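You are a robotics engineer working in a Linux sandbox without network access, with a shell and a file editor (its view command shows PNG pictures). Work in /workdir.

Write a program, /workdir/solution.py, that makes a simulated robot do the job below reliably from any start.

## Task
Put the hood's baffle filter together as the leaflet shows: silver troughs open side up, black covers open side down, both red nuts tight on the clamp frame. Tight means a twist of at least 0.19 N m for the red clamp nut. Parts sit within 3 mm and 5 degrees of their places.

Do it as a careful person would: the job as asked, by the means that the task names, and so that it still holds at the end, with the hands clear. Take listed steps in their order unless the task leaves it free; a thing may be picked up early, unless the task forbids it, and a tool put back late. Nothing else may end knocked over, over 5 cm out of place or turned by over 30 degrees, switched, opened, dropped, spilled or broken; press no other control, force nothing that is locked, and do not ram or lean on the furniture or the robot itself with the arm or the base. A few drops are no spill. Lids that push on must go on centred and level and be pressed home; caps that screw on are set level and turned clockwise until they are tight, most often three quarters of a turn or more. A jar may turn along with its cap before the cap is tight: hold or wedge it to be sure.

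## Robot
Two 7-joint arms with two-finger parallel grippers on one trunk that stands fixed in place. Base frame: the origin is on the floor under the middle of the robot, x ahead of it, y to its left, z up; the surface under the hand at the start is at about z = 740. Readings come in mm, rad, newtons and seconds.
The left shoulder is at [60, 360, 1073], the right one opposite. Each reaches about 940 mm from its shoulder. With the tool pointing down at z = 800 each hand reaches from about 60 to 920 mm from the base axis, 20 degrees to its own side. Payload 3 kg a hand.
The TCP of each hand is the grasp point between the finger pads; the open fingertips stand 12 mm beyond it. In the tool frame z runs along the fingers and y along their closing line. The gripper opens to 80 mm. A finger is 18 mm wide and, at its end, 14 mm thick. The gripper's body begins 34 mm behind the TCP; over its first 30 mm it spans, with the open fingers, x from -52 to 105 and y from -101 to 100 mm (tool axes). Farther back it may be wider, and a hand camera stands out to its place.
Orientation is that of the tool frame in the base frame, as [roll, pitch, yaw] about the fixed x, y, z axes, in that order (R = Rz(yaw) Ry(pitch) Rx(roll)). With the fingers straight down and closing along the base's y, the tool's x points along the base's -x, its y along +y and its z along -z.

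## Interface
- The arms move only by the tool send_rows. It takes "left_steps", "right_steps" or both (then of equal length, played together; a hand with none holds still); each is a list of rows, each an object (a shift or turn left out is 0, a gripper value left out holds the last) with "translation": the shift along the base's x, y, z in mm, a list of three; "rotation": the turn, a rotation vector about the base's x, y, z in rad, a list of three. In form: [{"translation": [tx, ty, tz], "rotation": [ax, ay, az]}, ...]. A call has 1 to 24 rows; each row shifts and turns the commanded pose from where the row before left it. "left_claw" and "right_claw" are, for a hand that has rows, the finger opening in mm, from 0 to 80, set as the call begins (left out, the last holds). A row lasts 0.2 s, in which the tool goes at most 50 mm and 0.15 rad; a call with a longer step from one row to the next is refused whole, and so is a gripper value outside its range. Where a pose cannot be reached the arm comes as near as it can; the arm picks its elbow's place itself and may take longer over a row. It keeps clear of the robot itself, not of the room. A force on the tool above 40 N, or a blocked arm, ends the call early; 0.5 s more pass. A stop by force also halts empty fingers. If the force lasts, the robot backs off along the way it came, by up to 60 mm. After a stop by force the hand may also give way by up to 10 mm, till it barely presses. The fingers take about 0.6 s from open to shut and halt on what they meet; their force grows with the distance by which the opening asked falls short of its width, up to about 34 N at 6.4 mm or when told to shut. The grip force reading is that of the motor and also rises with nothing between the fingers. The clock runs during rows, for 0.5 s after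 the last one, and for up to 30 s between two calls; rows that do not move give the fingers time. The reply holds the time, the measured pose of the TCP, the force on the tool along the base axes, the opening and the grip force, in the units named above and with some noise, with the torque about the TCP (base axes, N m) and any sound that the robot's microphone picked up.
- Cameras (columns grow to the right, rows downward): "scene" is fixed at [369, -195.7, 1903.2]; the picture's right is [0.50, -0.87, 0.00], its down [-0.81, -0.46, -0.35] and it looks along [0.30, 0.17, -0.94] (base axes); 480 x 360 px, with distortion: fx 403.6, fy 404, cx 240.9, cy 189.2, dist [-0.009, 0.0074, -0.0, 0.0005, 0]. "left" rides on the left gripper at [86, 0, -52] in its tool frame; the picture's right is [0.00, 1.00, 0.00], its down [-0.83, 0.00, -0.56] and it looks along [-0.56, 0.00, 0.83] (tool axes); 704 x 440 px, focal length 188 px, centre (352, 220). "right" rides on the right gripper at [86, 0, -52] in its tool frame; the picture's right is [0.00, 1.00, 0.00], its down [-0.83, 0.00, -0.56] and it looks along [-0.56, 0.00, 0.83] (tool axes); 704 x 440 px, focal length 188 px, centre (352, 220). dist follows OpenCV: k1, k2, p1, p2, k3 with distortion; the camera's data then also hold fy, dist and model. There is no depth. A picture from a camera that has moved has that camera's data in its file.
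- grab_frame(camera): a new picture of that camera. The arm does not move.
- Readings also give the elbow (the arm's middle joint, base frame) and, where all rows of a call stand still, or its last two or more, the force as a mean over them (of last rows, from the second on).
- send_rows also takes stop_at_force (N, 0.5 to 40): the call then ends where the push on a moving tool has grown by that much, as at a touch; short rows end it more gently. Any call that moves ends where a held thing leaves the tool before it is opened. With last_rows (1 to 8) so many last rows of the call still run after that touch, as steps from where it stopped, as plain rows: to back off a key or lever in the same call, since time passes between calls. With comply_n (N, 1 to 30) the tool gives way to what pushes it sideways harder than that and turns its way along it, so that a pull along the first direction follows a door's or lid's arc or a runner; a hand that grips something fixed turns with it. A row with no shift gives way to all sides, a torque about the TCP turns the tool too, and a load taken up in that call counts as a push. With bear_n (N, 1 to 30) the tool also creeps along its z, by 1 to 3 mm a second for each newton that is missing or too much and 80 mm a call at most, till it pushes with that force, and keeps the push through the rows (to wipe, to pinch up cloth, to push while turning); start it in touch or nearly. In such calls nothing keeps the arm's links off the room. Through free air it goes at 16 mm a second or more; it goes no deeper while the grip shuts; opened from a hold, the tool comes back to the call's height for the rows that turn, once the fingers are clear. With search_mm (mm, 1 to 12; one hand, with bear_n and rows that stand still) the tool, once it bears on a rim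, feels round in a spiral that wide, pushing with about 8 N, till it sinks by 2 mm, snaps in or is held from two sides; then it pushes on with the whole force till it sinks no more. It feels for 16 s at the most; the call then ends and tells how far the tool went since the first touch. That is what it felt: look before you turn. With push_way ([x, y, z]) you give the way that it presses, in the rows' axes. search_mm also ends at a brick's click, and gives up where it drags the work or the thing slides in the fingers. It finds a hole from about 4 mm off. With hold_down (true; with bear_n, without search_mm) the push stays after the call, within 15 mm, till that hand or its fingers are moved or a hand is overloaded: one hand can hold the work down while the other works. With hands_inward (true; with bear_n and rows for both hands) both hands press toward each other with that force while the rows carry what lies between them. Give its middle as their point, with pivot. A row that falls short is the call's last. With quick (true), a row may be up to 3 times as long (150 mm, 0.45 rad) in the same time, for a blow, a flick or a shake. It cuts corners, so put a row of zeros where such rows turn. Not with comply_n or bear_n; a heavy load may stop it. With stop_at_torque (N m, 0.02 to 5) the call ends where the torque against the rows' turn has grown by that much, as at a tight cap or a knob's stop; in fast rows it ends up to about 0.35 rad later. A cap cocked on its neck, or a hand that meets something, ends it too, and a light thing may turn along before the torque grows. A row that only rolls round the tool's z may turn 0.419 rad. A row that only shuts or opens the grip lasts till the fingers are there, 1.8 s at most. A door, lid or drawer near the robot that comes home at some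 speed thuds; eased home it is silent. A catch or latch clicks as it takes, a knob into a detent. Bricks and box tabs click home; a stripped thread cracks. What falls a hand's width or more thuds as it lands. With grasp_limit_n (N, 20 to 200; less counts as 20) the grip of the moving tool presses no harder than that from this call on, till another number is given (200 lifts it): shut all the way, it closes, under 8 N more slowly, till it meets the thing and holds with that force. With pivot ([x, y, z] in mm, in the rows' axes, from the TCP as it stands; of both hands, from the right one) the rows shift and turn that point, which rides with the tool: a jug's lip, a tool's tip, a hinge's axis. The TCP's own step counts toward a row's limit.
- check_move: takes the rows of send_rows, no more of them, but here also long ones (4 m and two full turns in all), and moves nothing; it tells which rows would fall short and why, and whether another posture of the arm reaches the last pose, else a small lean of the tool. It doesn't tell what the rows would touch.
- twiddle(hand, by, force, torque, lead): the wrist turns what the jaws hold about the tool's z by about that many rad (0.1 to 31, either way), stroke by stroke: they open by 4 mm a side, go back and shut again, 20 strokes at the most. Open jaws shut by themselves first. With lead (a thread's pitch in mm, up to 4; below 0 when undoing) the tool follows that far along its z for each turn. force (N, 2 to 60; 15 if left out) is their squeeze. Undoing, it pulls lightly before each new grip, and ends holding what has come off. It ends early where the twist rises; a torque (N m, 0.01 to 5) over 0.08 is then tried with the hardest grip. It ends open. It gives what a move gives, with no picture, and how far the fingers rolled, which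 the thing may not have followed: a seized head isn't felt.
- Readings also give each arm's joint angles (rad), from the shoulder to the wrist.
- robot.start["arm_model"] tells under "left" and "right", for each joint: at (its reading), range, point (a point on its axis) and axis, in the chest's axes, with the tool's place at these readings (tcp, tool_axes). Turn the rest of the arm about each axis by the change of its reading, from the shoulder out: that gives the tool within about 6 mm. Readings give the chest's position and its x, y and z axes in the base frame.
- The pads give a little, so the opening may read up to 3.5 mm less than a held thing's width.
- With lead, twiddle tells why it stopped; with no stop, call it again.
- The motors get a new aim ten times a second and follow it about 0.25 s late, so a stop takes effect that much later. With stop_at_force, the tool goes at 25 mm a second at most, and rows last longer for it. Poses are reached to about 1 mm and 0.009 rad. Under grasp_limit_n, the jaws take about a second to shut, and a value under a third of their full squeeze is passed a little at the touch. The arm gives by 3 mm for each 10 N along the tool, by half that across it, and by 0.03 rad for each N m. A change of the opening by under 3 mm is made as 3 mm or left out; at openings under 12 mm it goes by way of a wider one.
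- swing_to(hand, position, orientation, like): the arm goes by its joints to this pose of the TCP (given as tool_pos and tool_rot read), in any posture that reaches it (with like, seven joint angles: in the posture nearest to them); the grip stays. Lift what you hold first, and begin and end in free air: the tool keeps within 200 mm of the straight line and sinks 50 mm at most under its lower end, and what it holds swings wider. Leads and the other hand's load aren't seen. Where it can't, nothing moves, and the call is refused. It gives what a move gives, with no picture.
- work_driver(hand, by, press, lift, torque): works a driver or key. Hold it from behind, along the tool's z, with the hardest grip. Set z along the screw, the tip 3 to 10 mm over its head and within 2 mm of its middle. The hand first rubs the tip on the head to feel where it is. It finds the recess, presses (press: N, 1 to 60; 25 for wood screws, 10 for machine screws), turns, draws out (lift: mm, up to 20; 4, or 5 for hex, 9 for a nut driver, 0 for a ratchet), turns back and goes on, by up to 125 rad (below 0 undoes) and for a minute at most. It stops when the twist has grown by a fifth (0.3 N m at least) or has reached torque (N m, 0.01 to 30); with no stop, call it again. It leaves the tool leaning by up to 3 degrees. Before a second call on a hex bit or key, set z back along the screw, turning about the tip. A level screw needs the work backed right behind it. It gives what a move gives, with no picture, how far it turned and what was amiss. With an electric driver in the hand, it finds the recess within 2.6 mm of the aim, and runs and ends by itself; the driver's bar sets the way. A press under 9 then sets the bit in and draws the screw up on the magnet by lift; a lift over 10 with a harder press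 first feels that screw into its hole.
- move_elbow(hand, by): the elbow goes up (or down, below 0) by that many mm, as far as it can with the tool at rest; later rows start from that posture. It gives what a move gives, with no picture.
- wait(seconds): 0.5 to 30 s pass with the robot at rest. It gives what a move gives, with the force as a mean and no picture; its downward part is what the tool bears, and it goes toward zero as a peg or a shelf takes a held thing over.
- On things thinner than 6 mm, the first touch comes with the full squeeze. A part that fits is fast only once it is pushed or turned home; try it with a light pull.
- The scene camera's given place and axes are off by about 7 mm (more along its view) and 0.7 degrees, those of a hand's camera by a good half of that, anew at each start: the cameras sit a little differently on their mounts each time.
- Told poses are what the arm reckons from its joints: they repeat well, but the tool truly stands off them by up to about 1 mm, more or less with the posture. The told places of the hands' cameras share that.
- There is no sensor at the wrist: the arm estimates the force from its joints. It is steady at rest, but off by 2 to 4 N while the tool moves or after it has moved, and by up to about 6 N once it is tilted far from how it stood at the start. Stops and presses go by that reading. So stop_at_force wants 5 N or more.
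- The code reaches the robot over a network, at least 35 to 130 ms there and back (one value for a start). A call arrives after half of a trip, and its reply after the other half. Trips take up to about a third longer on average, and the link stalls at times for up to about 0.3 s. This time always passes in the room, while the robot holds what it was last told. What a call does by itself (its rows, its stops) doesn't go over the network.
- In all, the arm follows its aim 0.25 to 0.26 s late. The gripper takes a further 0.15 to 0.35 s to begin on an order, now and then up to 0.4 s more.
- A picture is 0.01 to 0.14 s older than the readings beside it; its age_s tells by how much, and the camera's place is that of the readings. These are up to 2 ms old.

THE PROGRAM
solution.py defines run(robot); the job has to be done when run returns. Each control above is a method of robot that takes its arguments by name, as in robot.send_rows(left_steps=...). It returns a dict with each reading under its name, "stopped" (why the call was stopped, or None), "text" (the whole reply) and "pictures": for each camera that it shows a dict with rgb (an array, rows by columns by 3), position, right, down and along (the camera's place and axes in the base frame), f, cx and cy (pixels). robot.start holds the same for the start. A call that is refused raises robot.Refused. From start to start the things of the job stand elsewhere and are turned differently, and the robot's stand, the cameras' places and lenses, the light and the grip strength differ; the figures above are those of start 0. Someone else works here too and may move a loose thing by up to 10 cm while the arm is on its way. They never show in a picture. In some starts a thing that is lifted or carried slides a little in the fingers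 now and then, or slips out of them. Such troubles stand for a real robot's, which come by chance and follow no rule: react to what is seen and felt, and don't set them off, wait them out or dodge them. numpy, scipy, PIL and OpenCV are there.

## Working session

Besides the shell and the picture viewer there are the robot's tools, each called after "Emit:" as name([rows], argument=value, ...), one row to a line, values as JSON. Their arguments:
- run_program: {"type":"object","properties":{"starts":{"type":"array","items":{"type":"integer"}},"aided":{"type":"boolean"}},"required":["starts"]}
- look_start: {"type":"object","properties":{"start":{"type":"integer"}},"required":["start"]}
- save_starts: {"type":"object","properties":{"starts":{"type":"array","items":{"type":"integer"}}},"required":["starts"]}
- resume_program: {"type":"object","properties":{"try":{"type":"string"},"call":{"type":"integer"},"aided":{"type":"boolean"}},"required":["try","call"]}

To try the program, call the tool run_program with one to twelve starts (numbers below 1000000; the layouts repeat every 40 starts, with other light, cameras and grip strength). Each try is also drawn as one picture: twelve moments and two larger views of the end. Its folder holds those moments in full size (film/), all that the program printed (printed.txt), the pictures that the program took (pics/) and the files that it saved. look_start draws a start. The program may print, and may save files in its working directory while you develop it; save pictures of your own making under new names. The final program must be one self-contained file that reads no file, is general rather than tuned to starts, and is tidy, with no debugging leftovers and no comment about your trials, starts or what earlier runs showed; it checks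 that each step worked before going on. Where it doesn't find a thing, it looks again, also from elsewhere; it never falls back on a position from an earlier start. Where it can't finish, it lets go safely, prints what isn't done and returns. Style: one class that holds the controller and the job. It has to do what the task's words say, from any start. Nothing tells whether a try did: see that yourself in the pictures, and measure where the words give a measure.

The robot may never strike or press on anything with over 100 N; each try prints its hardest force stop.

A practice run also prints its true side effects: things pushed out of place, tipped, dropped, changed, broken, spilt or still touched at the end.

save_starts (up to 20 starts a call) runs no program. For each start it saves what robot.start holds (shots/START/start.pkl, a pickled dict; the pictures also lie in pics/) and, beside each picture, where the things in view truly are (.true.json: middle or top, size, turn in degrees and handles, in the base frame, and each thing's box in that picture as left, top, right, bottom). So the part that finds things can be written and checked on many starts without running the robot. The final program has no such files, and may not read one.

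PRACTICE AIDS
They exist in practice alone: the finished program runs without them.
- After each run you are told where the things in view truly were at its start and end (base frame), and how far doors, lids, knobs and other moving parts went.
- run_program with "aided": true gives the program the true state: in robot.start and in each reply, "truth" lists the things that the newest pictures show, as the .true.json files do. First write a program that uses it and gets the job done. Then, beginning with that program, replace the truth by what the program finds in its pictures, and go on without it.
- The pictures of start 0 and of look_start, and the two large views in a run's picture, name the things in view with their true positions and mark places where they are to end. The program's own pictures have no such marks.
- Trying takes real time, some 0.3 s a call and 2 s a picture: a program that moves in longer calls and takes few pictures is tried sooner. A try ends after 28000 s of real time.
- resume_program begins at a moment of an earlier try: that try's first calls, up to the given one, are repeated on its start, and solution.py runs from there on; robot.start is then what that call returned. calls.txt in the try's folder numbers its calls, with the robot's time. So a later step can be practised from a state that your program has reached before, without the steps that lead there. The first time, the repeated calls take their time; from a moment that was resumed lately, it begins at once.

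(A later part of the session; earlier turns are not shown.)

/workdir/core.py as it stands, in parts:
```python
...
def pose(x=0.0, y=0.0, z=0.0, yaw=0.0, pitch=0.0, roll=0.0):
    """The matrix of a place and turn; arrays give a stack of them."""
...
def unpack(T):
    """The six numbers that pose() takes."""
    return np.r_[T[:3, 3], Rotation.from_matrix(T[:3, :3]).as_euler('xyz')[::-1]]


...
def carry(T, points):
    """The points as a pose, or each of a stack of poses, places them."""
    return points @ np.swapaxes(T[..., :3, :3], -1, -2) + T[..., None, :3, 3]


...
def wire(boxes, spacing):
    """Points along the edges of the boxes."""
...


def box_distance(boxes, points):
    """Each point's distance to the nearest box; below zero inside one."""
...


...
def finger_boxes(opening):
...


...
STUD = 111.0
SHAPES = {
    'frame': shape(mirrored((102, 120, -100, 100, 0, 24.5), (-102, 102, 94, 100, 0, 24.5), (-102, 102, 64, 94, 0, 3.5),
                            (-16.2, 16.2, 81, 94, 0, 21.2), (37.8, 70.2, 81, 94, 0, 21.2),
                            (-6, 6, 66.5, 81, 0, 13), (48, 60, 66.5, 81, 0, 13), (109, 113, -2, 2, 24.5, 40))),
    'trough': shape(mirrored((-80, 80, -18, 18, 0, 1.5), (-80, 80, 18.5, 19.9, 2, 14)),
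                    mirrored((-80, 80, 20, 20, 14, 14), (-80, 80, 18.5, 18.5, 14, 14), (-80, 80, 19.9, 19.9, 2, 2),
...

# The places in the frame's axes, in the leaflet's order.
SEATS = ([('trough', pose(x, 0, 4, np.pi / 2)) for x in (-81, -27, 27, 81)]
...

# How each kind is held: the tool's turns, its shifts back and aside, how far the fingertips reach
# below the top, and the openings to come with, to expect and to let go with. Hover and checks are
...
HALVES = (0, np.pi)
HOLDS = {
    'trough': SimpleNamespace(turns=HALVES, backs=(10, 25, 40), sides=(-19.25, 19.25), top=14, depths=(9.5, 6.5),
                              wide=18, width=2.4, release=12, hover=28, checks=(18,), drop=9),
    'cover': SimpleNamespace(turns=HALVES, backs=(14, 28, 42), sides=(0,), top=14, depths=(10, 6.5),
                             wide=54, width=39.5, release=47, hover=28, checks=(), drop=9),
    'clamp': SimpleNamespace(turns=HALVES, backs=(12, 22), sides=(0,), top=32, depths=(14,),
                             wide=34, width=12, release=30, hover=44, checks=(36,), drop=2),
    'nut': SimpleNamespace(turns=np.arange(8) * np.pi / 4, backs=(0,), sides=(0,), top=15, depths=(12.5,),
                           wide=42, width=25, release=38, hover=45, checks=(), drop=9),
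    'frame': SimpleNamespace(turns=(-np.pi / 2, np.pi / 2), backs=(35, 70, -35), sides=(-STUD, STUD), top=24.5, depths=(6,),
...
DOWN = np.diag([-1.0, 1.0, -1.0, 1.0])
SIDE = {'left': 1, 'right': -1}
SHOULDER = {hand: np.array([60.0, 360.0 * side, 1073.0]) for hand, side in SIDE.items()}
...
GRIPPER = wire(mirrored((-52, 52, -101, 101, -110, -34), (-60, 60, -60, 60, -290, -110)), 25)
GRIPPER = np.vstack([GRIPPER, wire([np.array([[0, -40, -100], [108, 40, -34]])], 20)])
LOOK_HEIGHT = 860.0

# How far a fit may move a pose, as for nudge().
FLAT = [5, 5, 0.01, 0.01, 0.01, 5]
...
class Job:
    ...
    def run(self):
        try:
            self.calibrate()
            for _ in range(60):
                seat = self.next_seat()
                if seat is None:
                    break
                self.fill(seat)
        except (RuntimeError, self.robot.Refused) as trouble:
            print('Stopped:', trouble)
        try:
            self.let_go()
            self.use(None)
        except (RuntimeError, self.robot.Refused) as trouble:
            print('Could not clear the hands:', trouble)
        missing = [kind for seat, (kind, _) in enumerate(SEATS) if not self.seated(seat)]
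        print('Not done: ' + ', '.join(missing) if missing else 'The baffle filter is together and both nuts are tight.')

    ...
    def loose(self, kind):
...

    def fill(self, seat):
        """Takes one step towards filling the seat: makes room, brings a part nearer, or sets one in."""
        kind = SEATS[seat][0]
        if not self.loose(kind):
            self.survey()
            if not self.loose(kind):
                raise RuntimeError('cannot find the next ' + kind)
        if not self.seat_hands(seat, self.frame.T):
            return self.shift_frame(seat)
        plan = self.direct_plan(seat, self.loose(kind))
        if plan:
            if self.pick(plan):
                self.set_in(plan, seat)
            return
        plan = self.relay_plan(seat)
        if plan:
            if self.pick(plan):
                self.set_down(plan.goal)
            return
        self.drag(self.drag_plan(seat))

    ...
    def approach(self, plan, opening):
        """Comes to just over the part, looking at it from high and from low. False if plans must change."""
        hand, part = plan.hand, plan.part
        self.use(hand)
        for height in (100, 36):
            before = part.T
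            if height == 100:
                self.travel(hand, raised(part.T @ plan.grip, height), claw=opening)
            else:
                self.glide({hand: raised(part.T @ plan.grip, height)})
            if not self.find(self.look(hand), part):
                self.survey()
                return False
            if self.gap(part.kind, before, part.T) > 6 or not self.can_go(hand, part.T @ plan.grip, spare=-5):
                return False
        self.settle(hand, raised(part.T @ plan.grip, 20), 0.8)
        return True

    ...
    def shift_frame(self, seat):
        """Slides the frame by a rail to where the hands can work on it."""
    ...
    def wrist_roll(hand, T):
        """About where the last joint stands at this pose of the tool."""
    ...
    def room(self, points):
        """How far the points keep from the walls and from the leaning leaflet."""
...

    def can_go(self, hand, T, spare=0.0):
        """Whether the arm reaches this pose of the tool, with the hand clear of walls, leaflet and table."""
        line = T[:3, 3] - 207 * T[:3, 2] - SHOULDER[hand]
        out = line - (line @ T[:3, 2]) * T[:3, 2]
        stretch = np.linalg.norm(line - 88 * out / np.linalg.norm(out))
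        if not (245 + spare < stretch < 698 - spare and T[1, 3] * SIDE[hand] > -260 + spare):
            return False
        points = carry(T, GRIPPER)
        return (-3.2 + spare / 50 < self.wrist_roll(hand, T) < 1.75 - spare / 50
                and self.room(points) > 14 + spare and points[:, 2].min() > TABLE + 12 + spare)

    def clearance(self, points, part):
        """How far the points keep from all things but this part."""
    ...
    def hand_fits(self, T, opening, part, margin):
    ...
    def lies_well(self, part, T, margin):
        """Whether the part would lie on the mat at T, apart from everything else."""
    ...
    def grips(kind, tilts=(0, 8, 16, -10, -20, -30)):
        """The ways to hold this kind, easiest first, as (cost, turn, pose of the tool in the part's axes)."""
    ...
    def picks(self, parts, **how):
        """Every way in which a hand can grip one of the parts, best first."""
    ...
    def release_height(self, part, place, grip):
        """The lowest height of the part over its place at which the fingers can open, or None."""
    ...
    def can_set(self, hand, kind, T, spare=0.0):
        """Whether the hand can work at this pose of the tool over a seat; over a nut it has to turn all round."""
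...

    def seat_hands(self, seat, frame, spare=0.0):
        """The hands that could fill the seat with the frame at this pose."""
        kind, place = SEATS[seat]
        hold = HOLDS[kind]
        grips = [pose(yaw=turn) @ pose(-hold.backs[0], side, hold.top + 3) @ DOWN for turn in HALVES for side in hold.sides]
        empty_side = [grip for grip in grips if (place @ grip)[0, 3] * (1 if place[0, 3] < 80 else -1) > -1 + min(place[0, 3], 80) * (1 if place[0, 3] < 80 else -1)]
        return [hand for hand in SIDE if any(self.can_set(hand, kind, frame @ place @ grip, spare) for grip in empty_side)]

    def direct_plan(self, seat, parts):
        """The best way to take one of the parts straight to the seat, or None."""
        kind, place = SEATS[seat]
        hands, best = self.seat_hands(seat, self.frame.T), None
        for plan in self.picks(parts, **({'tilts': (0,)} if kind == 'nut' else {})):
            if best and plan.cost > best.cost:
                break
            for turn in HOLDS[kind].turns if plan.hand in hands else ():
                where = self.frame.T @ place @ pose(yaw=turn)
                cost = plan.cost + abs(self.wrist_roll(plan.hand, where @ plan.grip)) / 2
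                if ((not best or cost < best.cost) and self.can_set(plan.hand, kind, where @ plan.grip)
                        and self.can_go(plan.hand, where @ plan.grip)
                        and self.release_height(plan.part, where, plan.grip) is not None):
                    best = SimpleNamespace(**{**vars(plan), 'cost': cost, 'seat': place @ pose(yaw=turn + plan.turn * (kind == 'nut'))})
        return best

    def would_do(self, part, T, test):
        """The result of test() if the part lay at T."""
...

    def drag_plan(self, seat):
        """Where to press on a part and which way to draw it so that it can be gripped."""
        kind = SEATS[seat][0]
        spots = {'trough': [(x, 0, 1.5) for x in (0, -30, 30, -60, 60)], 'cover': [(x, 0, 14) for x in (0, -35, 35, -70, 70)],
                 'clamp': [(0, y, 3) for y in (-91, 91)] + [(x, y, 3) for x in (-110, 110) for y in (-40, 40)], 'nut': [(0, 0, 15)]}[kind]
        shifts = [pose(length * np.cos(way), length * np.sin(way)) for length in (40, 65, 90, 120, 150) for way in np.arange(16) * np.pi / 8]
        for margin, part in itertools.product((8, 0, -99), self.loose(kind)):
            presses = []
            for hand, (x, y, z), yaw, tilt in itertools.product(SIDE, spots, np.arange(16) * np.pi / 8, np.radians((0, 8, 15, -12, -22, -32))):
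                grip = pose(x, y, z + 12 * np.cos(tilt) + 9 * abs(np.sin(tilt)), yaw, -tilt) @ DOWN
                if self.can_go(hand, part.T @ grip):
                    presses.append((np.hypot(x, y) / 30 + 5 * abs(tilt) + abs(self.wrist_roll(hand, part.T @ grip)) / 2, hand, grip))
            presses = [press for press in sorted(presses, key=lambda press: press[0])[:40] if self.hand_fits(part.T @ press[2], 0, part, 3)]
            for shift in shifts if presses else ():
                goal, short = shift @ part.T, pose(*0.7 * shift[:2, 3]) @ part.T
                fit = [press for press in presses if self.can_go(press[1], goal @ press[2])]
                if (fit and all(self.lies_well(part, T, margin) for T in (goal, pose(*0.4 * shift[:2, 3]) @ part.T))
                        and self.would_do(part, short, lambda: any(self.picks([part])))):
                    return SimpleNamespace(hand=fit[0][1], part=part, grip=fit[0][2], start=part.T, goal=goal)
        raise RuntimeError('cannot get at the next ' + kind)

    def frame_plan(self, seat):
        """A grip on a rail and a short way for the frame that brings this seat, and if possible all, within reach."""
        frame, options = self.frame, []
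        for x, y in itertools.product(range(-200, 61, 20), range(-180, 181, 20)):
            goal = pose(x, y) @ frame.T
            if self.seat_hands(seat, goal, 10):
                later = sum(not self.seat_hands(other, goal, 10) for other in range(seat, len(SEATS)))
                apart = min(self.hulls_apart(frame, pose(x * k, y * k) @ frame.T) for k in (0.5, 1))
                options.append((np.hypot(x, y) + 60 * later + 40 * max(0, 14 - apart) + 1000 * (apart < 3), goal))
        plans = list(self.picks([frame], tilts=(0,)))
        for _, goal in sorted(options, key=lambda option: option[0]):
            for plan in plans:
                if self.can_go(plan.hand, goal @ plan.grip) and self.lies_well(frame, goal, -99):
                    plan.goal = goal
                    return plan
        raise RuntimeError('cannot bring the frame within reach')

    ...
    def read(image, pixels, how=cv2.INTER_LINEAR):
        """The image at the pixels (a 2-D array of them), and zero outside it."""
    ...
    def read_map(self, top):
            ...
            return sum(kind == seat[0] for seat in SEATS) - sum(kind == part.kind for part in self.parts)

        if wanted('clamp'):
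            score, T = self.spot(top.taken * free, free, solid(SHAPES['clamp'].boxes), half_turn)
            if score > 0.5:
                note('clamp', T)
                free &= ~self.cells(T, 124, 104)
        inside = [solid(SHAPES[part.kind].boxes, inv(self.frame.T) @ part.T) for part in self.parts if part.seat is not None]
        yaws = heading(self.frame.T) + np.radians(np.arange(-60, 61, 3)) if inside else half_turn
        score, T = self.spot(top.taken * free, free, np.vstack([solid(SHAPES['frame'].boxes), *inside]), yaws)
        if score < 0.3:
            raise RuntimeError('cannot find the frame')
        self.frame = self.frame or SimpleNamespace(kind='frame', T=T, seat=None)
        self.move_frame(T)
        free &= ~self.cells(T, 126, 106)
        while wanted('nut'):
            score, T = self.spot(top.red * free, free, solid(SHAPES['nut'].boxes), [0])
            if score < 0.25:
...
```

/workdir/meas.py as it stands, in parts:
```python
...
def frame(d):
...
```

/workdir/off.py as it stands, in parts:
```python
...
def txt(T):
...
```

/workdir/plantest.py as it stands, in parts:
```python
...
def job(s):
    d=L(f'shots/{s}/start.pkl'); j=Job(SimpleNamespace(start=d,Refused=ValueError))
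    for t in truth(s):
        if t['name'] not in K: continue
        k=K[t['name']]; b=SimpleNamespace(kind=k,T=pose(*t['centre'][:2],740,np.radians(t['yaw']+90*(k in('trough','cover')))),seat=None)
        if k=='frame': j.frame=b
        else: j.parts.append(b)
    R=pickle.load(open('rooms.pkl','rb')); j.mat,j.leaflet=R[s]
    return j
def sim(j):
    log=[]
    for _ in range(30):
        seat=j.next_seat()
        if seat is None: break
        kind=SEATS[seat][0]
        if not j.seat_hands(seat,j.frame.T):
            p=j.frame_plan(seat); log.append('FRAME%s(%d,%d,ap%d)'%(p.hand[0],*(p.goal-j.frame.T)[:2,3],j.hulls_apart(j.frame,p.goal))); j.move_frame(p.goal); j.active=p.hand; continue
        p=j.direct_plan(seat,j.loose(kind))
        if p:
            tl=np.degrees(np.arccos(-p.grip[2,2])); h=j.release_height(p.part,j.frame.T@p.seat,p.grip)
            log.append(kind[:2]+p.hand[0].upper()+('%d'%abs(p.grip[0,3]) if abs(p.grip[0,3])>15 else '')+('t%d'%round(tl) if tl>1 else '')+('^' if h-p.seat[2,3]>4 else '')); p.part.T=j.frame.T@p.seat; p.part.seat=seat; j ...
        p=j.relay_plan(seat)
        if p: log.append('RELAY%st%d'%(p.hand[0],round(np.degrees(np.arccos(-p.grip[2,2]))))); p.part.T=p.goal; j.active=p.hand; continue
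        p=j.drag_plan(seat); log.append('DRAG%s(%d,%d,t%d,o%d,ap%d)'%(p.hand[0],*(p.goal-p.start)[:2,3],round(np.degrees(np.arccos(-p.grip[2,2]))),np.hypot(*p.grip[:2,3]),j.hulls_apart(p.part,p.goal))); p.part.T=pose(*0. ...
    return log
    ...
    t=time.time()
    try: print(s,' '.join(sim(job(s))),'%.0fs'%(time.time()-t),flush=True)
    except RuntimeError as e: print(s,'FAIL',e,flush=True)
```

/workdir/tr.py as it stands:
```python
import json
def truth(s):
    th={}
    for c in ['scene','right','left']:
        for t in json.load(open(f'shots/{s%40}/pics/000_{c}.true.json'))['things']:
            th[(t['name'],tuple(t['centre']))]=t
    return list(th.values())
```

```bash
cd /workdir && cat > dbg.py <<'E'
from plantest import *
for s in range(40):
    j=job(s)
    print(s,txt(j.frame.T),[''.join(h[0] for h in j.seat_hands(k,j.frame.T)) for k in range(10)], [int(v) for v in vars(j.mat).values()], unpack(j.leaflet)[[0,1,3]].round(2))
E
python dbg.py
```

```text
0 (686.0 39.0 740.0 | y84.00 p0.00 r0.00) ['lr', 'lr', 'lr', 'lr', 'lr', 'lr', 'lr', 'l', 'lr', ''] [628, -551, 376, 1084] [9.34e+02 3.70e+01 5.00e-02]
1 (528.0 65.0 740.0 | y1.00 p0.00 r0.00) ['lr', 'lr', 'lr', 'lr', 'lr', 'lr', 'lr', 'lr', 'lr', ''] [622, -554, 412, 1063] [958.  34.   0.]
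2 (549.0 77.0 740.0 | y6.00 p0.00 r0.00) ['lr', 'lr', 'lr', 'lr', 'lr', 'lr', 'lr', 'lr', 'lr', ''] [673, -512, 268, 1117] [1009.   -5.    0.]
3 (754.0 149.0 740.0 | y-169.00 p0.00 r0.00) ['l', 'l', 'l', 'l', 'l', 'l', 'l', 'l', '', ''] [718, -458, 265, 1120] [1.015e+03 1.450e+02 2.000e-02]
4 (721.0 88.0 740.0 | y92.00 p0.00 r0.00) ['lr', 'l', 'l', 'l', 'lr', 'l', 'l', 'l', 'lr', ''] [679, -503, 367, 1174] [1069.   79.    0.]
5 (632.0 -70.0 740.0 | y-12.00 p0.00 r0.00) ['lr', 'lr', 'lr', 'lr', 'lr', 'lr', 'lr', 'lr', 'lr', ''] [538, -662, 262, 1132] [1024.  -71.    0.]
6 (659.0 -18.0 740.0 | y-96.00 p0.00 r0.00) ['lr', 'lr', 'lr', 'lr', 'lr', 'lr', 'lr', 'r', 'lr', ''] [577, -605, 361, 1078] [967. -17.   0.]
7 (698.0 -14.0 740.0 | y102.00 p0.00 r0.00) ['lr', 'lr', 'lr', 'lr', 'lr', 'lr', 'lr', 'l', 'r', ''] [580, -599, 325, 1078] [ 9.73e+02 -5.00e+01 -2.00e-02]
8 (702.0 93.0 740.0 | y-180.00 p0.00 r0.00) ['l', 'l', 'lr', 'lr', 'l', 'lr', 'lr', 'lr', '', ''] [679, -500, 226, 1069] [961. 103.   0.]
9 (707.0 -22.0 740.0 | y-88.00 p0.00 r0.00) ['lr', 'lr', 'lr', 'r', 'lr', 'lr', 'lr', 'r', 'l', ''] [586, -602, 316, 1078] [970. -17.   0.]
10 (630.0 25.0 740.0 | y0.00 p0.00 r0.00) ['lr', 'lr', 'lr', 'lr', 'lr', 'lr', 'lr', 'lr', 'lr', ''] [574, -602, 349, 1075] [967. -23.   0.]
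11 (601.0 -22.0 740.0 | y160.00 p0.00 r0.00) ['lr', 'lr', 'lr', 'lr', 'lr', 'lr', 'lr', 'lr', 'lr', ''] [577, -605, 367, 1087] [982. 268.   0.]
12 (710.0 -1.0 740.0 | y-86.00 p0.00 r0.00) ['lr', 'lr', 'lr', 'lr', 'lr', 'lr', 'lr', 'r', 'l', ''] [574, -593, 295, 1057] [952. -11.   0.]
13 (673.0 56.0 740.0 | y10.00 p0.00 r0.00) ['lr', 'lr', 'l', 'l', 'lr', 'l', 'lr', 'lr', 'lr', ''] [619, -566, 271, 1108] [1000.   16.    0.]
14 (654.0 -11.0 740.0 | y163.00 p0.00 r0.00) ['lr', 'lr', 'lr', 'lr', 'lr', 'lr', 'lr', 'lr', 'r', ''] [577, -599, 376, 1120] [1012.  -17.    0.]
15 (760.0 170.0 740.0 | y3.00 p0.00 r0.00) ['l', 'l', 'l', '', 'l', 'l', 'l', 'l', 'l', ''] [715, -464, 262, 1123] [1.012e+03 1.090e+02 5.000e-02]
16 (696.0 130.0 740.0 | y-94.00 p0.00 r0.00) ['l', 'l', 'lr', 'lr', 'l', 'lr', 'l', '', 'l', ''] [730, -455, 373, 1123] [1015.  340.    0.]
17 (698.0 0.0 740.0 | y-86.00 p0.00 r0.00) ['lr', 'lr', 'lr', 'lr', 'lr', 'lr', 'lr', 'r', 'l', ''] [574, -602, 352, 1066] [ 9.55e+02 -2.30e+01  2.00e-02]
18 (643.0 140.0 740.0 | y21.00 p0.00 r0.00) ['lr', 'lr', 'l', 'l', 'lr', 'l', 'lr', 'lr', 'lr', ''] [730, -452, 370, 1126] [1021.  124.    0.]
19 (655.0 39.0 740.0 | y-85.00 p0.00 r0.00) ['lr', 'lr', 'lr', 'lr', 'lr', 'lr', 'lr', 'r', 'lr', ''] [625, -557, 202, 1084] [976.  52.   0.]
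20 (682.0 24.0 740.0 | y-86.00 p0.00 r0.00) ['lr', 'lr', 'lr', 'lr', 'lr', 'lr', 'lr', 'r', 'l', ''] [622, -554, 322, 1126] [1018.   40.    0.]
21 (758.0 73.0 740.0 | y-98.00 p0.00 r0.00) ['l', 'l', 'l', 'lr', 'l', 'lr', 'l', '', 'l', ''] [676, -512, 292, 1132] [ 1.03e+03  5.50e+01 -3.00e-02]
22 (580.0 138.0 740.0 | y21.00 p0.00 r0.00) ['lr', 'lr', 'lr', 'lr', 'lr', 'lr', 'lr', 'lr', 'lr', ''] [730, -458, 325, 1144] [ 1.039e+03 -1.460e+02  2.000e-02]
23 (735.0 -58.0 740.0 | y-168.00 p0.00 r0.00) ['', 'r', 'lr', 'lr', '', 'lr', 'r', 'r', '', ''] [523, -671, 265, 1123] [ 1.012e+03 -8.300e+01  3.000e-02]
24 (686.0 2.0 740.0 | y-92.00 p0.00 r0.00) ['lr', 'lr', 'lr', 'lr', 'lr', 'lr', 'lr', 'r', 'l', ''] [577, -611, 220, 1075] [ 9.64e+02 -8.30e+01  2.00e-02]
25 (631.0 -11.0 740.0 | y7.00 p0.00 r0.00) ['lr', 'lr', 'lr', 'lr', 'lr', 'lr', 'lr', 'lr', 'lr', ''] [562, -614, 355, 1057] [ 9.46e+02 -2.30e+01  2.00e-02]
26 (526.0 145.0 740.0 | y2.00 p0.00 r0.00) ['lr', 'lr', 'lr', 'lr', 'lr', 'lr', 'lr', 'lr', 'lr', ''] [727, -458, 217, 1072] [943. 139.   0.]
27 (662.0 84.0 740.0 | y-96.00 p0.00 r0.00) ['l', 'lr', 'lr', 'lr', 'lr', 'lr', 'lr', 'r', 'l', ''] [670, -509, 298, 1069] [961.  67.   0.]
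28 (513.0 31.0 740.0 | y7.00 p0.00 r0.00) ['lr', 'lr', 'lr', 'lr', 'lr', 'lr', 'lr', 'lr', 'lr', ''] [619, -542, 226, 1057] [ 9.52e+02  3.70e+01 -3.00e-02]
29 (752.0 81.0 740.0 | y-91.00 p0.00 r0.00) ['l', 'l', 'l', 'l', 'l', 'l', 'l', '', 'l', ''] [685, -497, 316, 1066] [ 9.58e+02  1.21e+02 -2.00e-02]
30 (647.0 124.0 740.0 | y-176.00 p0.00 r0.00) ['l', 'lr', 'lr', 'lr', 'l', 'lr', 'lr', 'lr', '', ''] [715, -464, 211, 1072] [940. 196.   0.]
31 (628.0 90.0 740.0 | y-10.00 p0.00 r0.00) ['lr', 'lr', 'lr', 'lr', 'lr', 'lr', 'lr', 'lr', 'lr', ''] [679, -509, 313, 1180] [1072.   88.    0.]
32 (665.0 30.0 740.0 | y-81.00 p0.00 r0.00) ['lr', 'lr', 'lr', 'lr', 'lr', 'lr', 'lr', 'r', 'lr', ''] [622, -557, 379, 1075] [967.  31.   0.]
33 (689.0 -83.0 740.0 | y-3.00 p0.00 r0.00) ['lr', 'lr', 'r', 'r', 'lr', 'r', 'lr', 'lr', 'lr', ''] [571, -605, 361, 1069] [961. -14.   0.]
34 (684.0 -10.0 740.0 | y-92.00 p0.00 r0.00) ['lr', 'lr', 'lr', 'lr', 'lr', 'lr', 'lr', 'r', 'lr', ''] [571, -611, 400, 1066] [ 9.55e+02 -1.64e+02  1.00e-01]
35 (682.0 147.0 740.0 | y173.00 p0.00 r0.00) ['l', 'l', 'lr', 'lr', 'l', 'lr', 'l', 'l', '', ''] [727, -464, 214, 1066] [9.46e+02 2.41e+02 5.00e-02]
36 (686.0 36.0 740.0 | y-89.00 p0.00 r0.00) ['lr', 'lr', 'lr', 'lr', 'lr', 'lr', 'lr', 'r', 'l', ''] [631, -557, 388, 1117] [1009.  199.    0.]
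37 (647.0 -23.0 740.0 | y-93.00 p0.00 r0.00) ['lr', 'lr', 'lr', 'lr', 'lr', 'lr', 'lr', 'r', 'lr', ''] [568, -596, 319, 1066] [ 9.61e+02  1.00e+01 -2.00e-02]
38 (739.0 184.0 740.0 | y178.00 p0.00 r0.00) ['l', 'l', 'l', 'l', 'l', 'l', 'l', 'l', '', ''] [775, -413, 265, 1123] [1.003e+03 1.810e+02 3.000e-02]
39 (736.0 97.0 740.0 | y89.00 p0.00 r0.00) ['lr', 'l', 'l', 'l', 'lr', 'l', 'l', 'l', 'lr', ''] [673, -497, 313, 1108] [1003.   82.    0.]
```

```bash
cd /workdir && python - <<'E'
import re
s=open('core.py').read()
old=s[s.index("    def seat_hands("):s.index("    def direct_plan(")]
new='''    def seat_hands(self, seat, frame, spare=0.0):
        """The hands that could fill the seat with the frame at this pose."""
        kind, place, side = SEATS[seat]
        hold = HOLDS[kind]
        tools = [frame @ place @ pose(0, side, hold.top + 3, turn) @ pose(-hold.backs[0]) @ DOWN for turn in HALVES]
        return [hand for hand in SIDE if any(self.can_set(hand, kind, T, spare) for T in tools)]

'''
s=s.replace(old,new)
old=s[s.index("# The places in the frame's axes"):s.index("# How each kind is held")]
new='''# The places in the frame's axes, in the leaflet's order, and how far aside of them there is room for the fingers.
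SEATS = ([('trough', pose(x, 0, 4, np.pi / 2), side) for x, side in ((-81, -19), (-27, -19), (27, -19), (81, 19))]
         + [('cover', pose(x, 0, 11, np.pi / 2), 0) for x in (-54, 54, 0)]
         + [('clamp', pose(0, 0, 25), 0)] + [('nut', pose(x, 0, 28), 0) for x in (-STUD, STUD)])

'''
s=s.replace(old,new)
s=s.replace("for seat, (kind, _) in enumerate(SEATS)","for seat, (kind, *_) in enumerate(SEATS)")
s=s.replace("        kind, place = SEATS[seat]\n        hands, best","        kind, place, _ = SEATS[seat]\n        hands, best")
s=s.replace("if not self.seat_hands(seat, self.frame.T):\n            return self.shift_frame(seat)","if not all(self.seat_hands(later, self.frame.T) for later in range(seat, len(SEATS))):\n            return self.shift_frame(seat)")
s=s.replace("else half_turn\n","else half_turn + np.pi / 2\n")
open('core.py','w').write(s)
s=open('plantest.py').read()
s=s.replace("if k=='frame': j.frame=b","if k=='frame': j.frame=b; b.T=b.T@pose(yaw=np.pi*(b.T[0,0]>0))")
s=s.replace("if not j.seat_hands(seat,j.frame.T):","if not all(j.seat_hands(k,j.frame.T) for k in range(seat,10)):")
s=s.replace("np.arccos(-p.grip[2,2])","np.arccos(min(1,-p.grip[2,2]))").replace("range(30)","range(16)")
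open('plantest.py','w').write(s)
E
cat > dbg.py <<'E'
from plantest import *
j=job(0)
c=j.loose('clamp')[0]
print(txt(c.T))
for cost,turn,grip in j.grips('clamp')[:6]:
    T=c.T@grip
    print(txt(T@DOWN),[j.can_go(h,T) for h in SIDE],j.clearance(carry(T,wire(finger_boxes(34),4)),c),j.clearance(carry(T,GRIPPER),c), j.release_height(c,j.frame.T@SEATS[7][1],grip))
for s in (3,21,31,39):
    j=job(s)
    for p in j.loose('trough'): print(s,txt(p.T),np.linalg.norm(p.T[:2,3]-SHOULDER['left'][:2]).round(),len(list(j.picks([p]))), j.room(carry(p.T,wire(SHAPES['trough'].hull,20))).round())
E
python dbg.py
```

```text
(734.0 -244.0 740.0 | y-90.00 p0.00 r0.00)
(734.0 -232.0 770.0 | y-90.00 p0.00 r0.00) [False, np.False_] 99.0 99.0 25.0
(734.0 -256.0 770.0 | y90.00 p0.00 r0.00) [False, np.True_] 99.0 99.0 25.0
(734.0 -222.0 770.0 | y-90.00 p0.00 r0.00) [False, np.False_] 99.0 99.0 25.0
(734.0 -266.0 770.0 | y90.00 p0.00 r0.00) [False, np.True_] 99.0 99.0 25.0
(734.0 -232.0 771.1 | y-90.00 p-8.00 r0.00) [False, np.False_] 99.0 99.0 25.0
(734.0 -256.0 771.1 | y90.00 p-8.00 r0.00) [False, np.True_] 99.0 99.0 25.0
3 (488.0 293.0 740.0 | y5.00 p0.00 r0.00) 433.0 144 312.0
3 (498.0 74.0 740.0 | y123.00 p0.00 r0.00) 523.0 144 327.0
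3 (741.0 372.0 740.0 | y52.00 p0.00 r0.00) 681.0 134 97.0
3 (935.0 470.0 740.0 | y18.00 p0.00 r0.00) 882.0 0 74.0
21 (456.0 288.0 740.0 | y-14.00 p0.00 r0.00) 402.0 120 354.0
21 (679.0 335.0 740.0 | y98.00 p0.00 r0.00) 620.0 72 208.0
21 (782.0 308.0 740.0 | y97.00 p0.00 r0.00) 724.0 72 116.0
21 (927.0 427.0 740.0 | y-79.00 p0.00 r0.00) 870.0 0 76.0
31 (591.0 325.0 740.0 | y-120.00 p0.00 r0.00) 532.0 132 280.0
31 (722.0 331.0 740.0 | y113.00 p0.00 r0.00) 663.0 72 184.0
31 (829.0 273.0 740.0 | y85.00 p0.00 r0.00) 774.0 66 108.0
31 (924.0 286.0 740.0 | y94.00 p0.00 r0.00) 867.0 0 24.0
39 (397.0 302.0 740.0 | y-20.00 p0.00 r0.00) 342.0 47 330.0
39 (559.0 537.0 740.0 | y-108.00 p0.00 r0.00) 529.0 74 59.0
39 (795.0 328.0 740.0 | y82.00 p0.00 r0.00) 736.0 117 77.0
39 (913.0 425.0 740.0 | y55.00 p0.00 r0.00) 855.0 0 56.0
```

```bash
cd /workdir && cat > dbg.py <<'E'
from plantest import *
for s in (3,21,31,39):
    j=job(s)
    p=j.loose('trough')[-1]; p=max(j.loose('trough'),key=lambda p:p.T[0,3])
    print(s,txt(p.T),txt(j.leaflet))
    for x in (0,-30,30,-60,60):
      out=[]
      for yaw,tilt in itertools.product(np.arange(16)*np.pi/8,np.radians((0,8,15,-12,-22,-32,-42))):
        grip = pose(x, 0, 1.5 + 12 * np.cos(tilt) + 9 * abs(np.sin(tilt)), yaw, -tilt) @ DOWN
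        T=p.T@grip
        line = T[:3, 3] - 207 * T[:3, 2] - SHOULDER['left']
        o = line - (line @ T[:3, 2]) * T[:3, 2]
        st = np.linalg.norm(line - 88 * o / np.linalg.norm(o))
        P=carry(T,GRIPPER)
        out.append((round(st),round(np.degrees(tilt)),round(j.wrist_roll('left',T),2),round(j.room(P)),round(P[:,2].min()-740)))
      print('  ',x,[tuple(map(float,o)) for o in sorted(out)[:4]])
E
python dbg.py
```

```text
3 (935.0 470.0 740.0 | y18.00 p0.00 r0.00) (1015.0 145.0 740.0 | y1.00 p0.00 r0.00)
   0 [(714.0, -42.0, -3.35, 14.0, 7.0), (714.0, -42.0, -2.95, 6.0, 7.0), (723.0, -42.0, -2.56, -9.0, 7.0), (723.0, -32.0, -2.95, 7.0, 18.0)]
   -30 [(686.0, -42.0, -3.34, 31.0, 7.0), (686.0, -42.0, -2.95, 11.0, 7.0), (695.0, -42.0, -3.73, 45.0, 7.0), (695.0, -42.0, -2.55, -6.0, 7.0)]
   30 [(742.0, -42.0, -3.35, 23.0, 7.0), (742.0, -42.0, -2.96, 7.0, 7.0), (751.0, -42.0, -2.57, -13.0, 7.0), (752.0, -32.0, -3.35, 22.0, 18.0)]
   -60 [(658.0, -42.0, -3.33, 53.0, 7.0), (658.0, -42.0, -2.94, 24.0, 7.0), (667.0, -42.0, -3.72, 51.0, 7.0), (667.0, -32.0, -3.33, 44.0, 18.0)]
   60 [(770.0, -42.0, -2.96, 9.0, 7.0), (771.0, -42.0, -3.36, 32.0, 7.0), (780.0, -42.0, -2.57, -15.0, 7.0), (780.0, -32.0, -2.96, 10.0, 18.0)]
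21 (927.0 427.0 740.0 | y-79.00 p0.00 r0.00) (1030.0 55.0 740.0 | y-2.00 p0.00 r0.00)
   0 [(702.0, -42.0, -3.03, 49.0, 7.0), (703.0, -42.0, -3.42, 56.0, 7.0), (709.0, -42.0, -2.63, 33.0, 7.0), (711.0, -32.0, -3.03, 50.0, 18.0)]
   -30 [(699.0, -42.0, -3.06, 75.0, 7.0), (701.0, -42.0, -3.45, 85.0, 7.0), (705.0, -42.0, -2.67, 55.0, 7.0), (708.0, -32.0, -3.06, 75.0, 18.0)]
   30 [(706.0, -42.0, -2.99, 27.0, 7.0), (707.0, -42.0, -3.39, 45.0, 7.0), (714.0, -42.0, -2.6, 11.0, 7.0), (715.0, -32.0, -2.99, 28.0, 18.0)]
   -60 [(697.0, -42.0, -3.1, 93.0, 7.0), (700.0, -42.0, -3.49, 74.0, 7.0), (702.0, -42.0, -2.7, 77.0, 7.0), (706.0, -32.0, -3.1, 91.0, 18.0)]
   60 [(711.0, -42.0, -3.35, 36.0, 7.0), (711.0, -42.0, -2.96, 5.0, 7.0), (720.0, -42.0, -2.57, -5.0, 7.0), (720.0, -32.0, -3.35, 25.0, 18.0)]
31 (924.0 286.0 740.0 | y94.00 p0.00 r0.00) (1072.0 88.0 740.0 | y0.00 p0.00 r0.00)
   0 [(700.0, -42.0, -3.38, 35.0, 7.0), (700.0, -42.0, -2.99, 41.0, 7.0), (708.0, -42.0, -2.59, 26.0, 7.0), (709.0, -32.0, -2.99, 22.0, 18.0)]
   -30 [(705.0, -42.0, -3.35, 33.0, 7.0), (705.0, -42.0, -2.95, 39.0, 7.0), (714.0, -42.0, -2.56, 24.0, 7.0), (714.0, -32.0, -3.35, 14.0, 18.0)]
   30 [(696.0, -42.0, -3.02, 43.0, 7.0), (697.0, -42.0, -3.41, 38.0, 7.0), (703.0, -42.0, -2.63, 28.0, 7.0), (705.0, -32.0, -3.02, 23.0, 18.0)]
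   -60 [(711.0, -42.0, -3.31, 31.0, 7.0), (711.0, -42.0, -2.92, 37.0, 7.0), (719.0, -42.0, -3.7, 5.0, 7.0), (720.0, -32.0, -3.31, 12.0, 18.0)]
   60 [(693.0, -42.0, -3.06, 45.0, 7.0), (694.0, -42.0, -3.45, 47.0, 7.0), (698.0, -42.0, -2.66, 30.0, 7.0), (701.0, -32.0, -3.06, 25.0, 18.0)]
39 (913.0 425.0 740.0 | y55.00 p0.00 r0.00) (1003.0 82.0 740.0 | y0.00 p0.00 r0.00)
   0 [(688.0, -42.0, -3.04, 28.0, 7.0), (690.0, -42.0, -3.44, 33.0, 7.0), (695.0, -42.0, -2.65, 11.0, 7.0), (697.0, -32.0, -3.04, 29.0, 18.0)]
   -30 [(671.0, -42.0, -3.02, 13.0, 7.0), (672.0, -42.0, -3.41, 44.0, 7.0), (678.0, -42.0, -2.62, 5.0, 7.0), (679.0, -32.0, -3.02, 13.0, 18.0)]
   30 [(707.0, -42.0, -3.07, 45.0, 7.0), (709.0, -42.0, -3.46, 56.0, 7.0), (712.0, -42.0, -2.68, 26.0, 7.0), (716.0, -32.0, -3.07, 46.0, 18.0)]
   -60 [(654.0, -42.0, -2.99, 28.0, 7.0), (655.0, -42.0, -3.38, 32.0, 7.0), (662.0, -42.0, -2.59, 3.0, 7.0), (662.0, -32.0, -2.99, 17.0, 18.0)]
   60 [(726.0, -42.0, -3.09, 65.0, 7.0), (728.0, -42.0, -3.49, 80.0, 7.0), (731.0, -42.0, -2.7, 37.0, 7.0), (735.0, -32.0, -3.09, 67.0, 18.0)]
```

```bash
cd /workdir && python - <<'E'
s=open('core.py').read()
s=s.replace('''    def can_go(self, hand, T, spare=0.0):''','''    def can_go(self, hand, T, spare=0.0, reach=698.0):''')
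s=s.replace("245 + spare < stretch < 698 - spare","245 + spare < stretch < reach - spare")
old=s[s.index("    def drag_plan("):s.index("    def frame_plan(")]
new='''    def presses(self, part):
        """The best ways for the shut fingertips to press on the part, as (hand, pose of the tool in the part's axes)."""
        ways, fingers = [], wire(finger_boxes(0), 3)
        for hand, (x, y, z), yaw, tilt in itertools.product(SIDE, HOLDS[part.kind].spots, np.arange(24) * np.pi / 12,
                                                            np.radians((0, 8, 15, -15, -25, -35))):
            grip = pose(x, y, z, yaw, -tilt) @ pose(-9 * np.sign(tilt) * -1, 0, 12) @ DOWN
            T = part.T @ grip
            if self.can_go(hand, T, reach=STRETCHED):
                ways.append((np.hypot(x, y) / 30 + 5 * abs(tilt) + abs(self.wrist_roll(hand, T)) / 2
                             + 3 * (not self.can_go(hand, T)), hand, grip))
        ways = (way[1:] for way in sorted(ways, key=lambda way: way[0]))
        return list(itertools.islice(((hand, grip) for hand, grip in ways if self.hand_fits(part.T @ grip, 0, part, 3)
                                      and box_distance(SHAPES[part.kind].boxes, carry(grip, fingers)).min() > -0.1), 30))

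    def drag_plan(self, seat):
        """Where to press on a part and which way to draw it so that it can be gripped."""
        kind = SEATS[seat][0]
        shifts = [length * np.array([np.cos(way), np.sin(way)]) for length in (45, 70, 100, 130, 160)
                  for way in np.arange(16) * np.pi / 8]
        options = [(part, self.presses(part)) for part in self.loose(kind)]
        for margin, (part, presses), shift in itertools.product((8, 0, -99), options, shifts):
            goal = pose(*shift) @ part.T
            fit = next((press for press in presses if self.can_go(press[0], goal @ press[1])), None)
            if (fit and all(self.lies_well(part, pose(*share * shift) @ part.T, margin) for share in (1, 0.7, 0.4))
                    and self.would_do(part, pose(*0.7 * shift) @ part.T, lambda: any(self.picks([part])))):
                return SimpleNamespace(hand=fit[0], part=part, grip=fit[1], start=part.T, goal=goal)
        raise RuntimeError('cannot get at the next ' + kind)

'''
s=s.replace(old,new)
s=s.replace("pose(-9 * np.sign(tilt) * -1, 0, 12)","pose(9 * np.sign(tilt), 0, 12)")
s=s.replace("wide=18, width=2.4, release=12, hover=28, checks=(18,), drop=9),","wide=18, width=2.4, release=12, hover=28, checks=(18,), drop=9,\n                              spots=list(itertools.product((0, -30, 30, -60, 60), (0, -7, 7), [1.5]))),")
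s=s.replace("wide=54, width=39.5, release=47, hover=28, checks=(), drop=9),","wide=54, width=39.5, release=47, hover=28, checks=(), drop=9,\n                             spots=[(x, 0, 14) for x in (0, -35, 35, -70, 70)]),")
s=s.replace("wide=34, width=12, release=30, hover=44, checks=(36,), drop=2),","wide=34, width=12, release=30, hover=44, checks=(36,), drop=2,\n                             spots=list(itertools.product((0, -110, 110), (-91, 91), [3]))),")
s=s.replace("wide=42, width=25, release=38, hover=45, checks=(), drop=9),","wide=42, width=25, release=38, hover=45, checks=(), drop=9, spots=[(0, 0, 15)]),")
s=s.replace("LOOK_HEIGHT = 860.0\n","LOOK_HEIGHT = 860.0\nSTRETCHED = 711.0\n")
s=s.replace("not self.can_go(hand, part.T @ plan.grip, spare=-5):","not self.can_go(hand, part.T @ plan.grip, -3, STRETCHED):")
open('core.py','w').write(s)
s=open('plantest.py').read()
s=s.replace("def sim(j):\n    log=[]","def sim(j,log):")
s=s.replace("    try: print(s,' '.join(sim(job(s))),","    log=[]\n    try: print(s,' '.join(sim(job(s),log)),").replace("print(s,'FAIL',e,","print(s,' '.join(log),'FAIL',e,")
open('plantest.py','w').write(s)
E
cat > pt.sh <<'E'
(timeout 550 python plantest.py $(seq 0 2 39) > pt_a.txt 2>&1 & timeout 550 python plantest.py $(seq 1 2 39) > pt_b.txt 2>&1; wait); sort -n pt_a.txt pt_b.txt
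E
export OMP_NUM_THREADS=1; bash pt.sh
```

```text
0 trL trL trL trL40^ coL coL28 DRAGl(-41,-17,t0,o0,ap99) coL^ clR RELAYrt0 nuL nuR 2s
1 trL trL trL DRAGl(17,41,t0,o0,ap34) trL40t8^ coL coR DRAGl(-26,-64,t0,o35,ap99) coL^ clR nuR nuR 2s
2 trL trL trL DRAGl(-64,26,t25,o4,ap27) trL^ coL coL DRAGl(0,-100,t8,o68,ap99) coL^ clR nuR nuR 2s
3 FRAMEl(-60,0,ap38) trL trL trL DRAGl(-31,31,t35,o30,ap86) trL40t16^ coL coL coL^ RELAYrt0 clL nuL nuR 4s
4 trL trL trL DRAGl(-92,38,t35,o0,ap27) trL^ coL coL DRAGl(-70,-70,t8,o7,ap99) coL^ DRAGr(-41,17,t0,o91,ap10) DRAGr(45,0,t0,o91,ap15) DRAGr(-45,0,t0,o91,ap13) DRAGr(45,0,t0,o91,ap15) DRAGr(-45,0,t0,o91,ap13) DRAGr(45,0,t0,o91,ap15) DRAGr(-45,0,t0,o91,ap13) 8s
5 trL trL trL DRAGl(0,45,t15,o57,ap99) DRAGl(0,45,t15,o27,ap93) DRAGl(0,45,t15,o27,ap84) DRAGl(17,41,t15,o28,ap86) DRAGl(0,45,t15,o28,ap50) RELAYlt16 trL^ coL coR DRAGl(-31,-31,t0,o0,ap99) coL^ clR nuR 6s
6 trL trL trL trL40^ coL coL DRAGl(-100,0,t25,o3,ap99) coL^ clR nuR nuR 2s
7 trR trR24 trL DRAGl(-17,41,t15,o58,ap68) trL40t16^ coL coL coR^ clR nuR nuR 2s
8 FRAMEr(-60,0,ap51) trL trL trL DRAGl(41,17,t0,o7,ap84) RELAYlt0 trL^ coL coL DRAGl(-41,-17,t0,o0,ap99) coLt20^ clR RELAYrt0 nuL nuR 6s
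9 trR trR25 trL DRAGl(17,41,t8,o1,ap18) trL25^ coL coL coL^ clR nuR RELAYrt0 nuL 2s
10 trL trL trL trL^ coL coR coL42^ clR RELAYrt0 nuL nuR 2s
11 trL trL trL RELAYlt0 trL^ coL coR DRAGl(-31,-31,t0,o0,ap99) coL^ clR nuR nuR 4s
12 trR trL trL DRAGl(0,45,t8,o53,ap44) DRAGl(17,41,t15,o54,ap63) trL40t16^ coL coL DRAGl(-17,-41,t0,o0,ap99) coLt30^ clR nuR RELAYrt0 nuL 2s
13 trL trL trL DRAGl(-41,17,t15,o5,ap21) trL^ coL coL28t8 DRAGl(-41,-17,t0,o0,ap99) coL^ clR RELAYrt0 nuL nuR 2s
14 trL trL trL DRAGl(-17,41,t15,o5,ap99) trL^ coL coL coL28^ clR nuR RELAYrt8 nuR 2s
15 FRAMEr(-20,0,ap14) FRAMEr(0,0,ap14) FRAMEr(0,0,ap14) FRAMEr(0,0,ap14) FRAMEr(0,0,ap14) FRAMEr(0,0,ap14) FRAMEr(0,0,ap14) FRAMEr(0,0,ap14) FRAMEr(0,0,ap14) FRAMEr(0,0,ap14) FRAMEr(0,0,ap14) FRAMEr(0,0,ap14) FRAMEr(0,0,ap14) FRAMEr(0,0,ap14) FRAMEr(0,0,ap14) FRAMEr(0,0,ap14) 34s
16 trL trL trL DRAGl(-17,41,t8,o0,ap9) trL^ coL coL DRAGl(-17,-41,t0,o0,ap99) coL28^ DRAGr(45,0,t0,o91,ap46) DRAGr(-31,31,t0,o91,ap17) DRAGr(-41,17,t0,o91,ap9) DRAGr(45,0,t0,o91,ap8) DRAGr(-45,0,t0,o91,ap12) DRAGr(45,0,t0,o91,ap8) DRAGr(-45,0,t0,o91,ap12) 8s
17 trR trR trL trL^ coL coL coR^ clR nuR RELAYrt0 nuL 3s
18 trL trL trL trL24t16^ coL coL coL^ clR RELAYrt0 nuL nuR 1s
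19 trR trL trL DRAGl(-17,41,t8,o7,ap30) trL^ coL coL coR^ clR nuR nuR 3s
20 trL trL trL DRAGl(-41,17,t15,o5,ap19) trL^ coL coR DRAGl(-31,-31,t0,o0,ap99) coLt20^ clR nuR RELAYrt10 nuL 2s
21 trL trL trL DRAGl(-91,-91,t35,o60,ap21) trL25t10^ coL coL DRAGl(-17,-41,t0,o0,ap99) coL^ RELAYrt0 clL nuL nuR 3s
22 trL trL trL DRAGl(-17,41,t15,o28,ap99) trL40t8^ coL coL DRAGl(-49,-49,t0,o0,ap99) coL^ clR nuL nuR 2s
23 FRAMEl(-40,-20,ap17) FRAMEl(0,0,ap17) FRAMEl(0,0,ap17) FRAMEl(0,0,ap17) FRAMEl(0,0,ap17) FRAMEl(0,0,ap17) FRAMEl(0,0,ap17) FRAMEl(0,0,ap17) FRAMEl(0,0,ap17) FRAMEl(0,0,ap17) FRAMEl(0,0,ap17) FRAMEl(0,0,ap17) FRAMEl(0,0,ap17) FRAMEl(0,0,ap17) FRAMEl(0,0,ap17) FRAMEl(0,0,ap17) 38s
24 trL trL trL FAIL cannot get at the next trough
25 trL trL trL40 RELAYlt16 trL^ coL coL coR^ clR nuR nuR 2s
26 trL trL trL trL40t16^ coL coL coL^ clRt8 nuR nuR 1s
27 trL trL trL trL24^ coL coL coL^ clR nuL nuR 3s
28 trL trL trL trL40^ coL coL coL^ clR nuR nuR 2s
29 trL trL trL trL^ coL coL coL^ RELAYrt0 clL RELAYrt0 nuL nuR 2s
30 FRAMEr(-20,0,ap37) trL trL trL DRAGl(-41,17,t15,o5,ap16) trLt10^ coL coL FAIL cannot get at the next cover
31 trL trL trL DRAGl(-92,38,t35,o30,ap45) trL^ coL coL coR^ DRAGr(-31,31,t0,o91,ap9) clR RELAYrt0 nuL nuR 2s
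32 trL trL trL trL40t16^ coL coL coL42t16^ clR nuR nuR 1s
33 FRAMEl(-40,0,ap30) trR trR trL trL40t16^ coL coL coR^ clR nuR nuR 3s
34 trL trL trL trL^ coL coL DRAGl(-41,-17,t0,o0,ap99) coL42^ clR nuR nuR 2s
35 FRAMEr(-40,-20,ap42) trL trL trL DRAGl(-41,17,t0,o7,ap31) trL^ coL coR DRAGl(-26,-64,t0,o35,ap99) coL^ clL nuL nuR 4s
36 trR trL DRAGl(-41,17,t8,o7,ap12) trL FAIL cannot get at the next trough
37 trL trL trL DRAGl(-41,17,t0,o0,ap8) trL^ coL coR DRAGl(-31,-31,t0,o0,ap99) coLt20^ clR nuR nuR 2s
38 FRAMEr(-60,0,ap26) trL trL trL DRAGl(-31,31,t0,o7,ap11) trL^ coL coL coL^ clLt16 nuL nuR 4s
39 trL trL trL DRAGl(-17,41,t15,o57,ap21) trL40t16^ coL coL coL^ RELAYrt0 clL RELAYrt0 nuL nuR 2s
```

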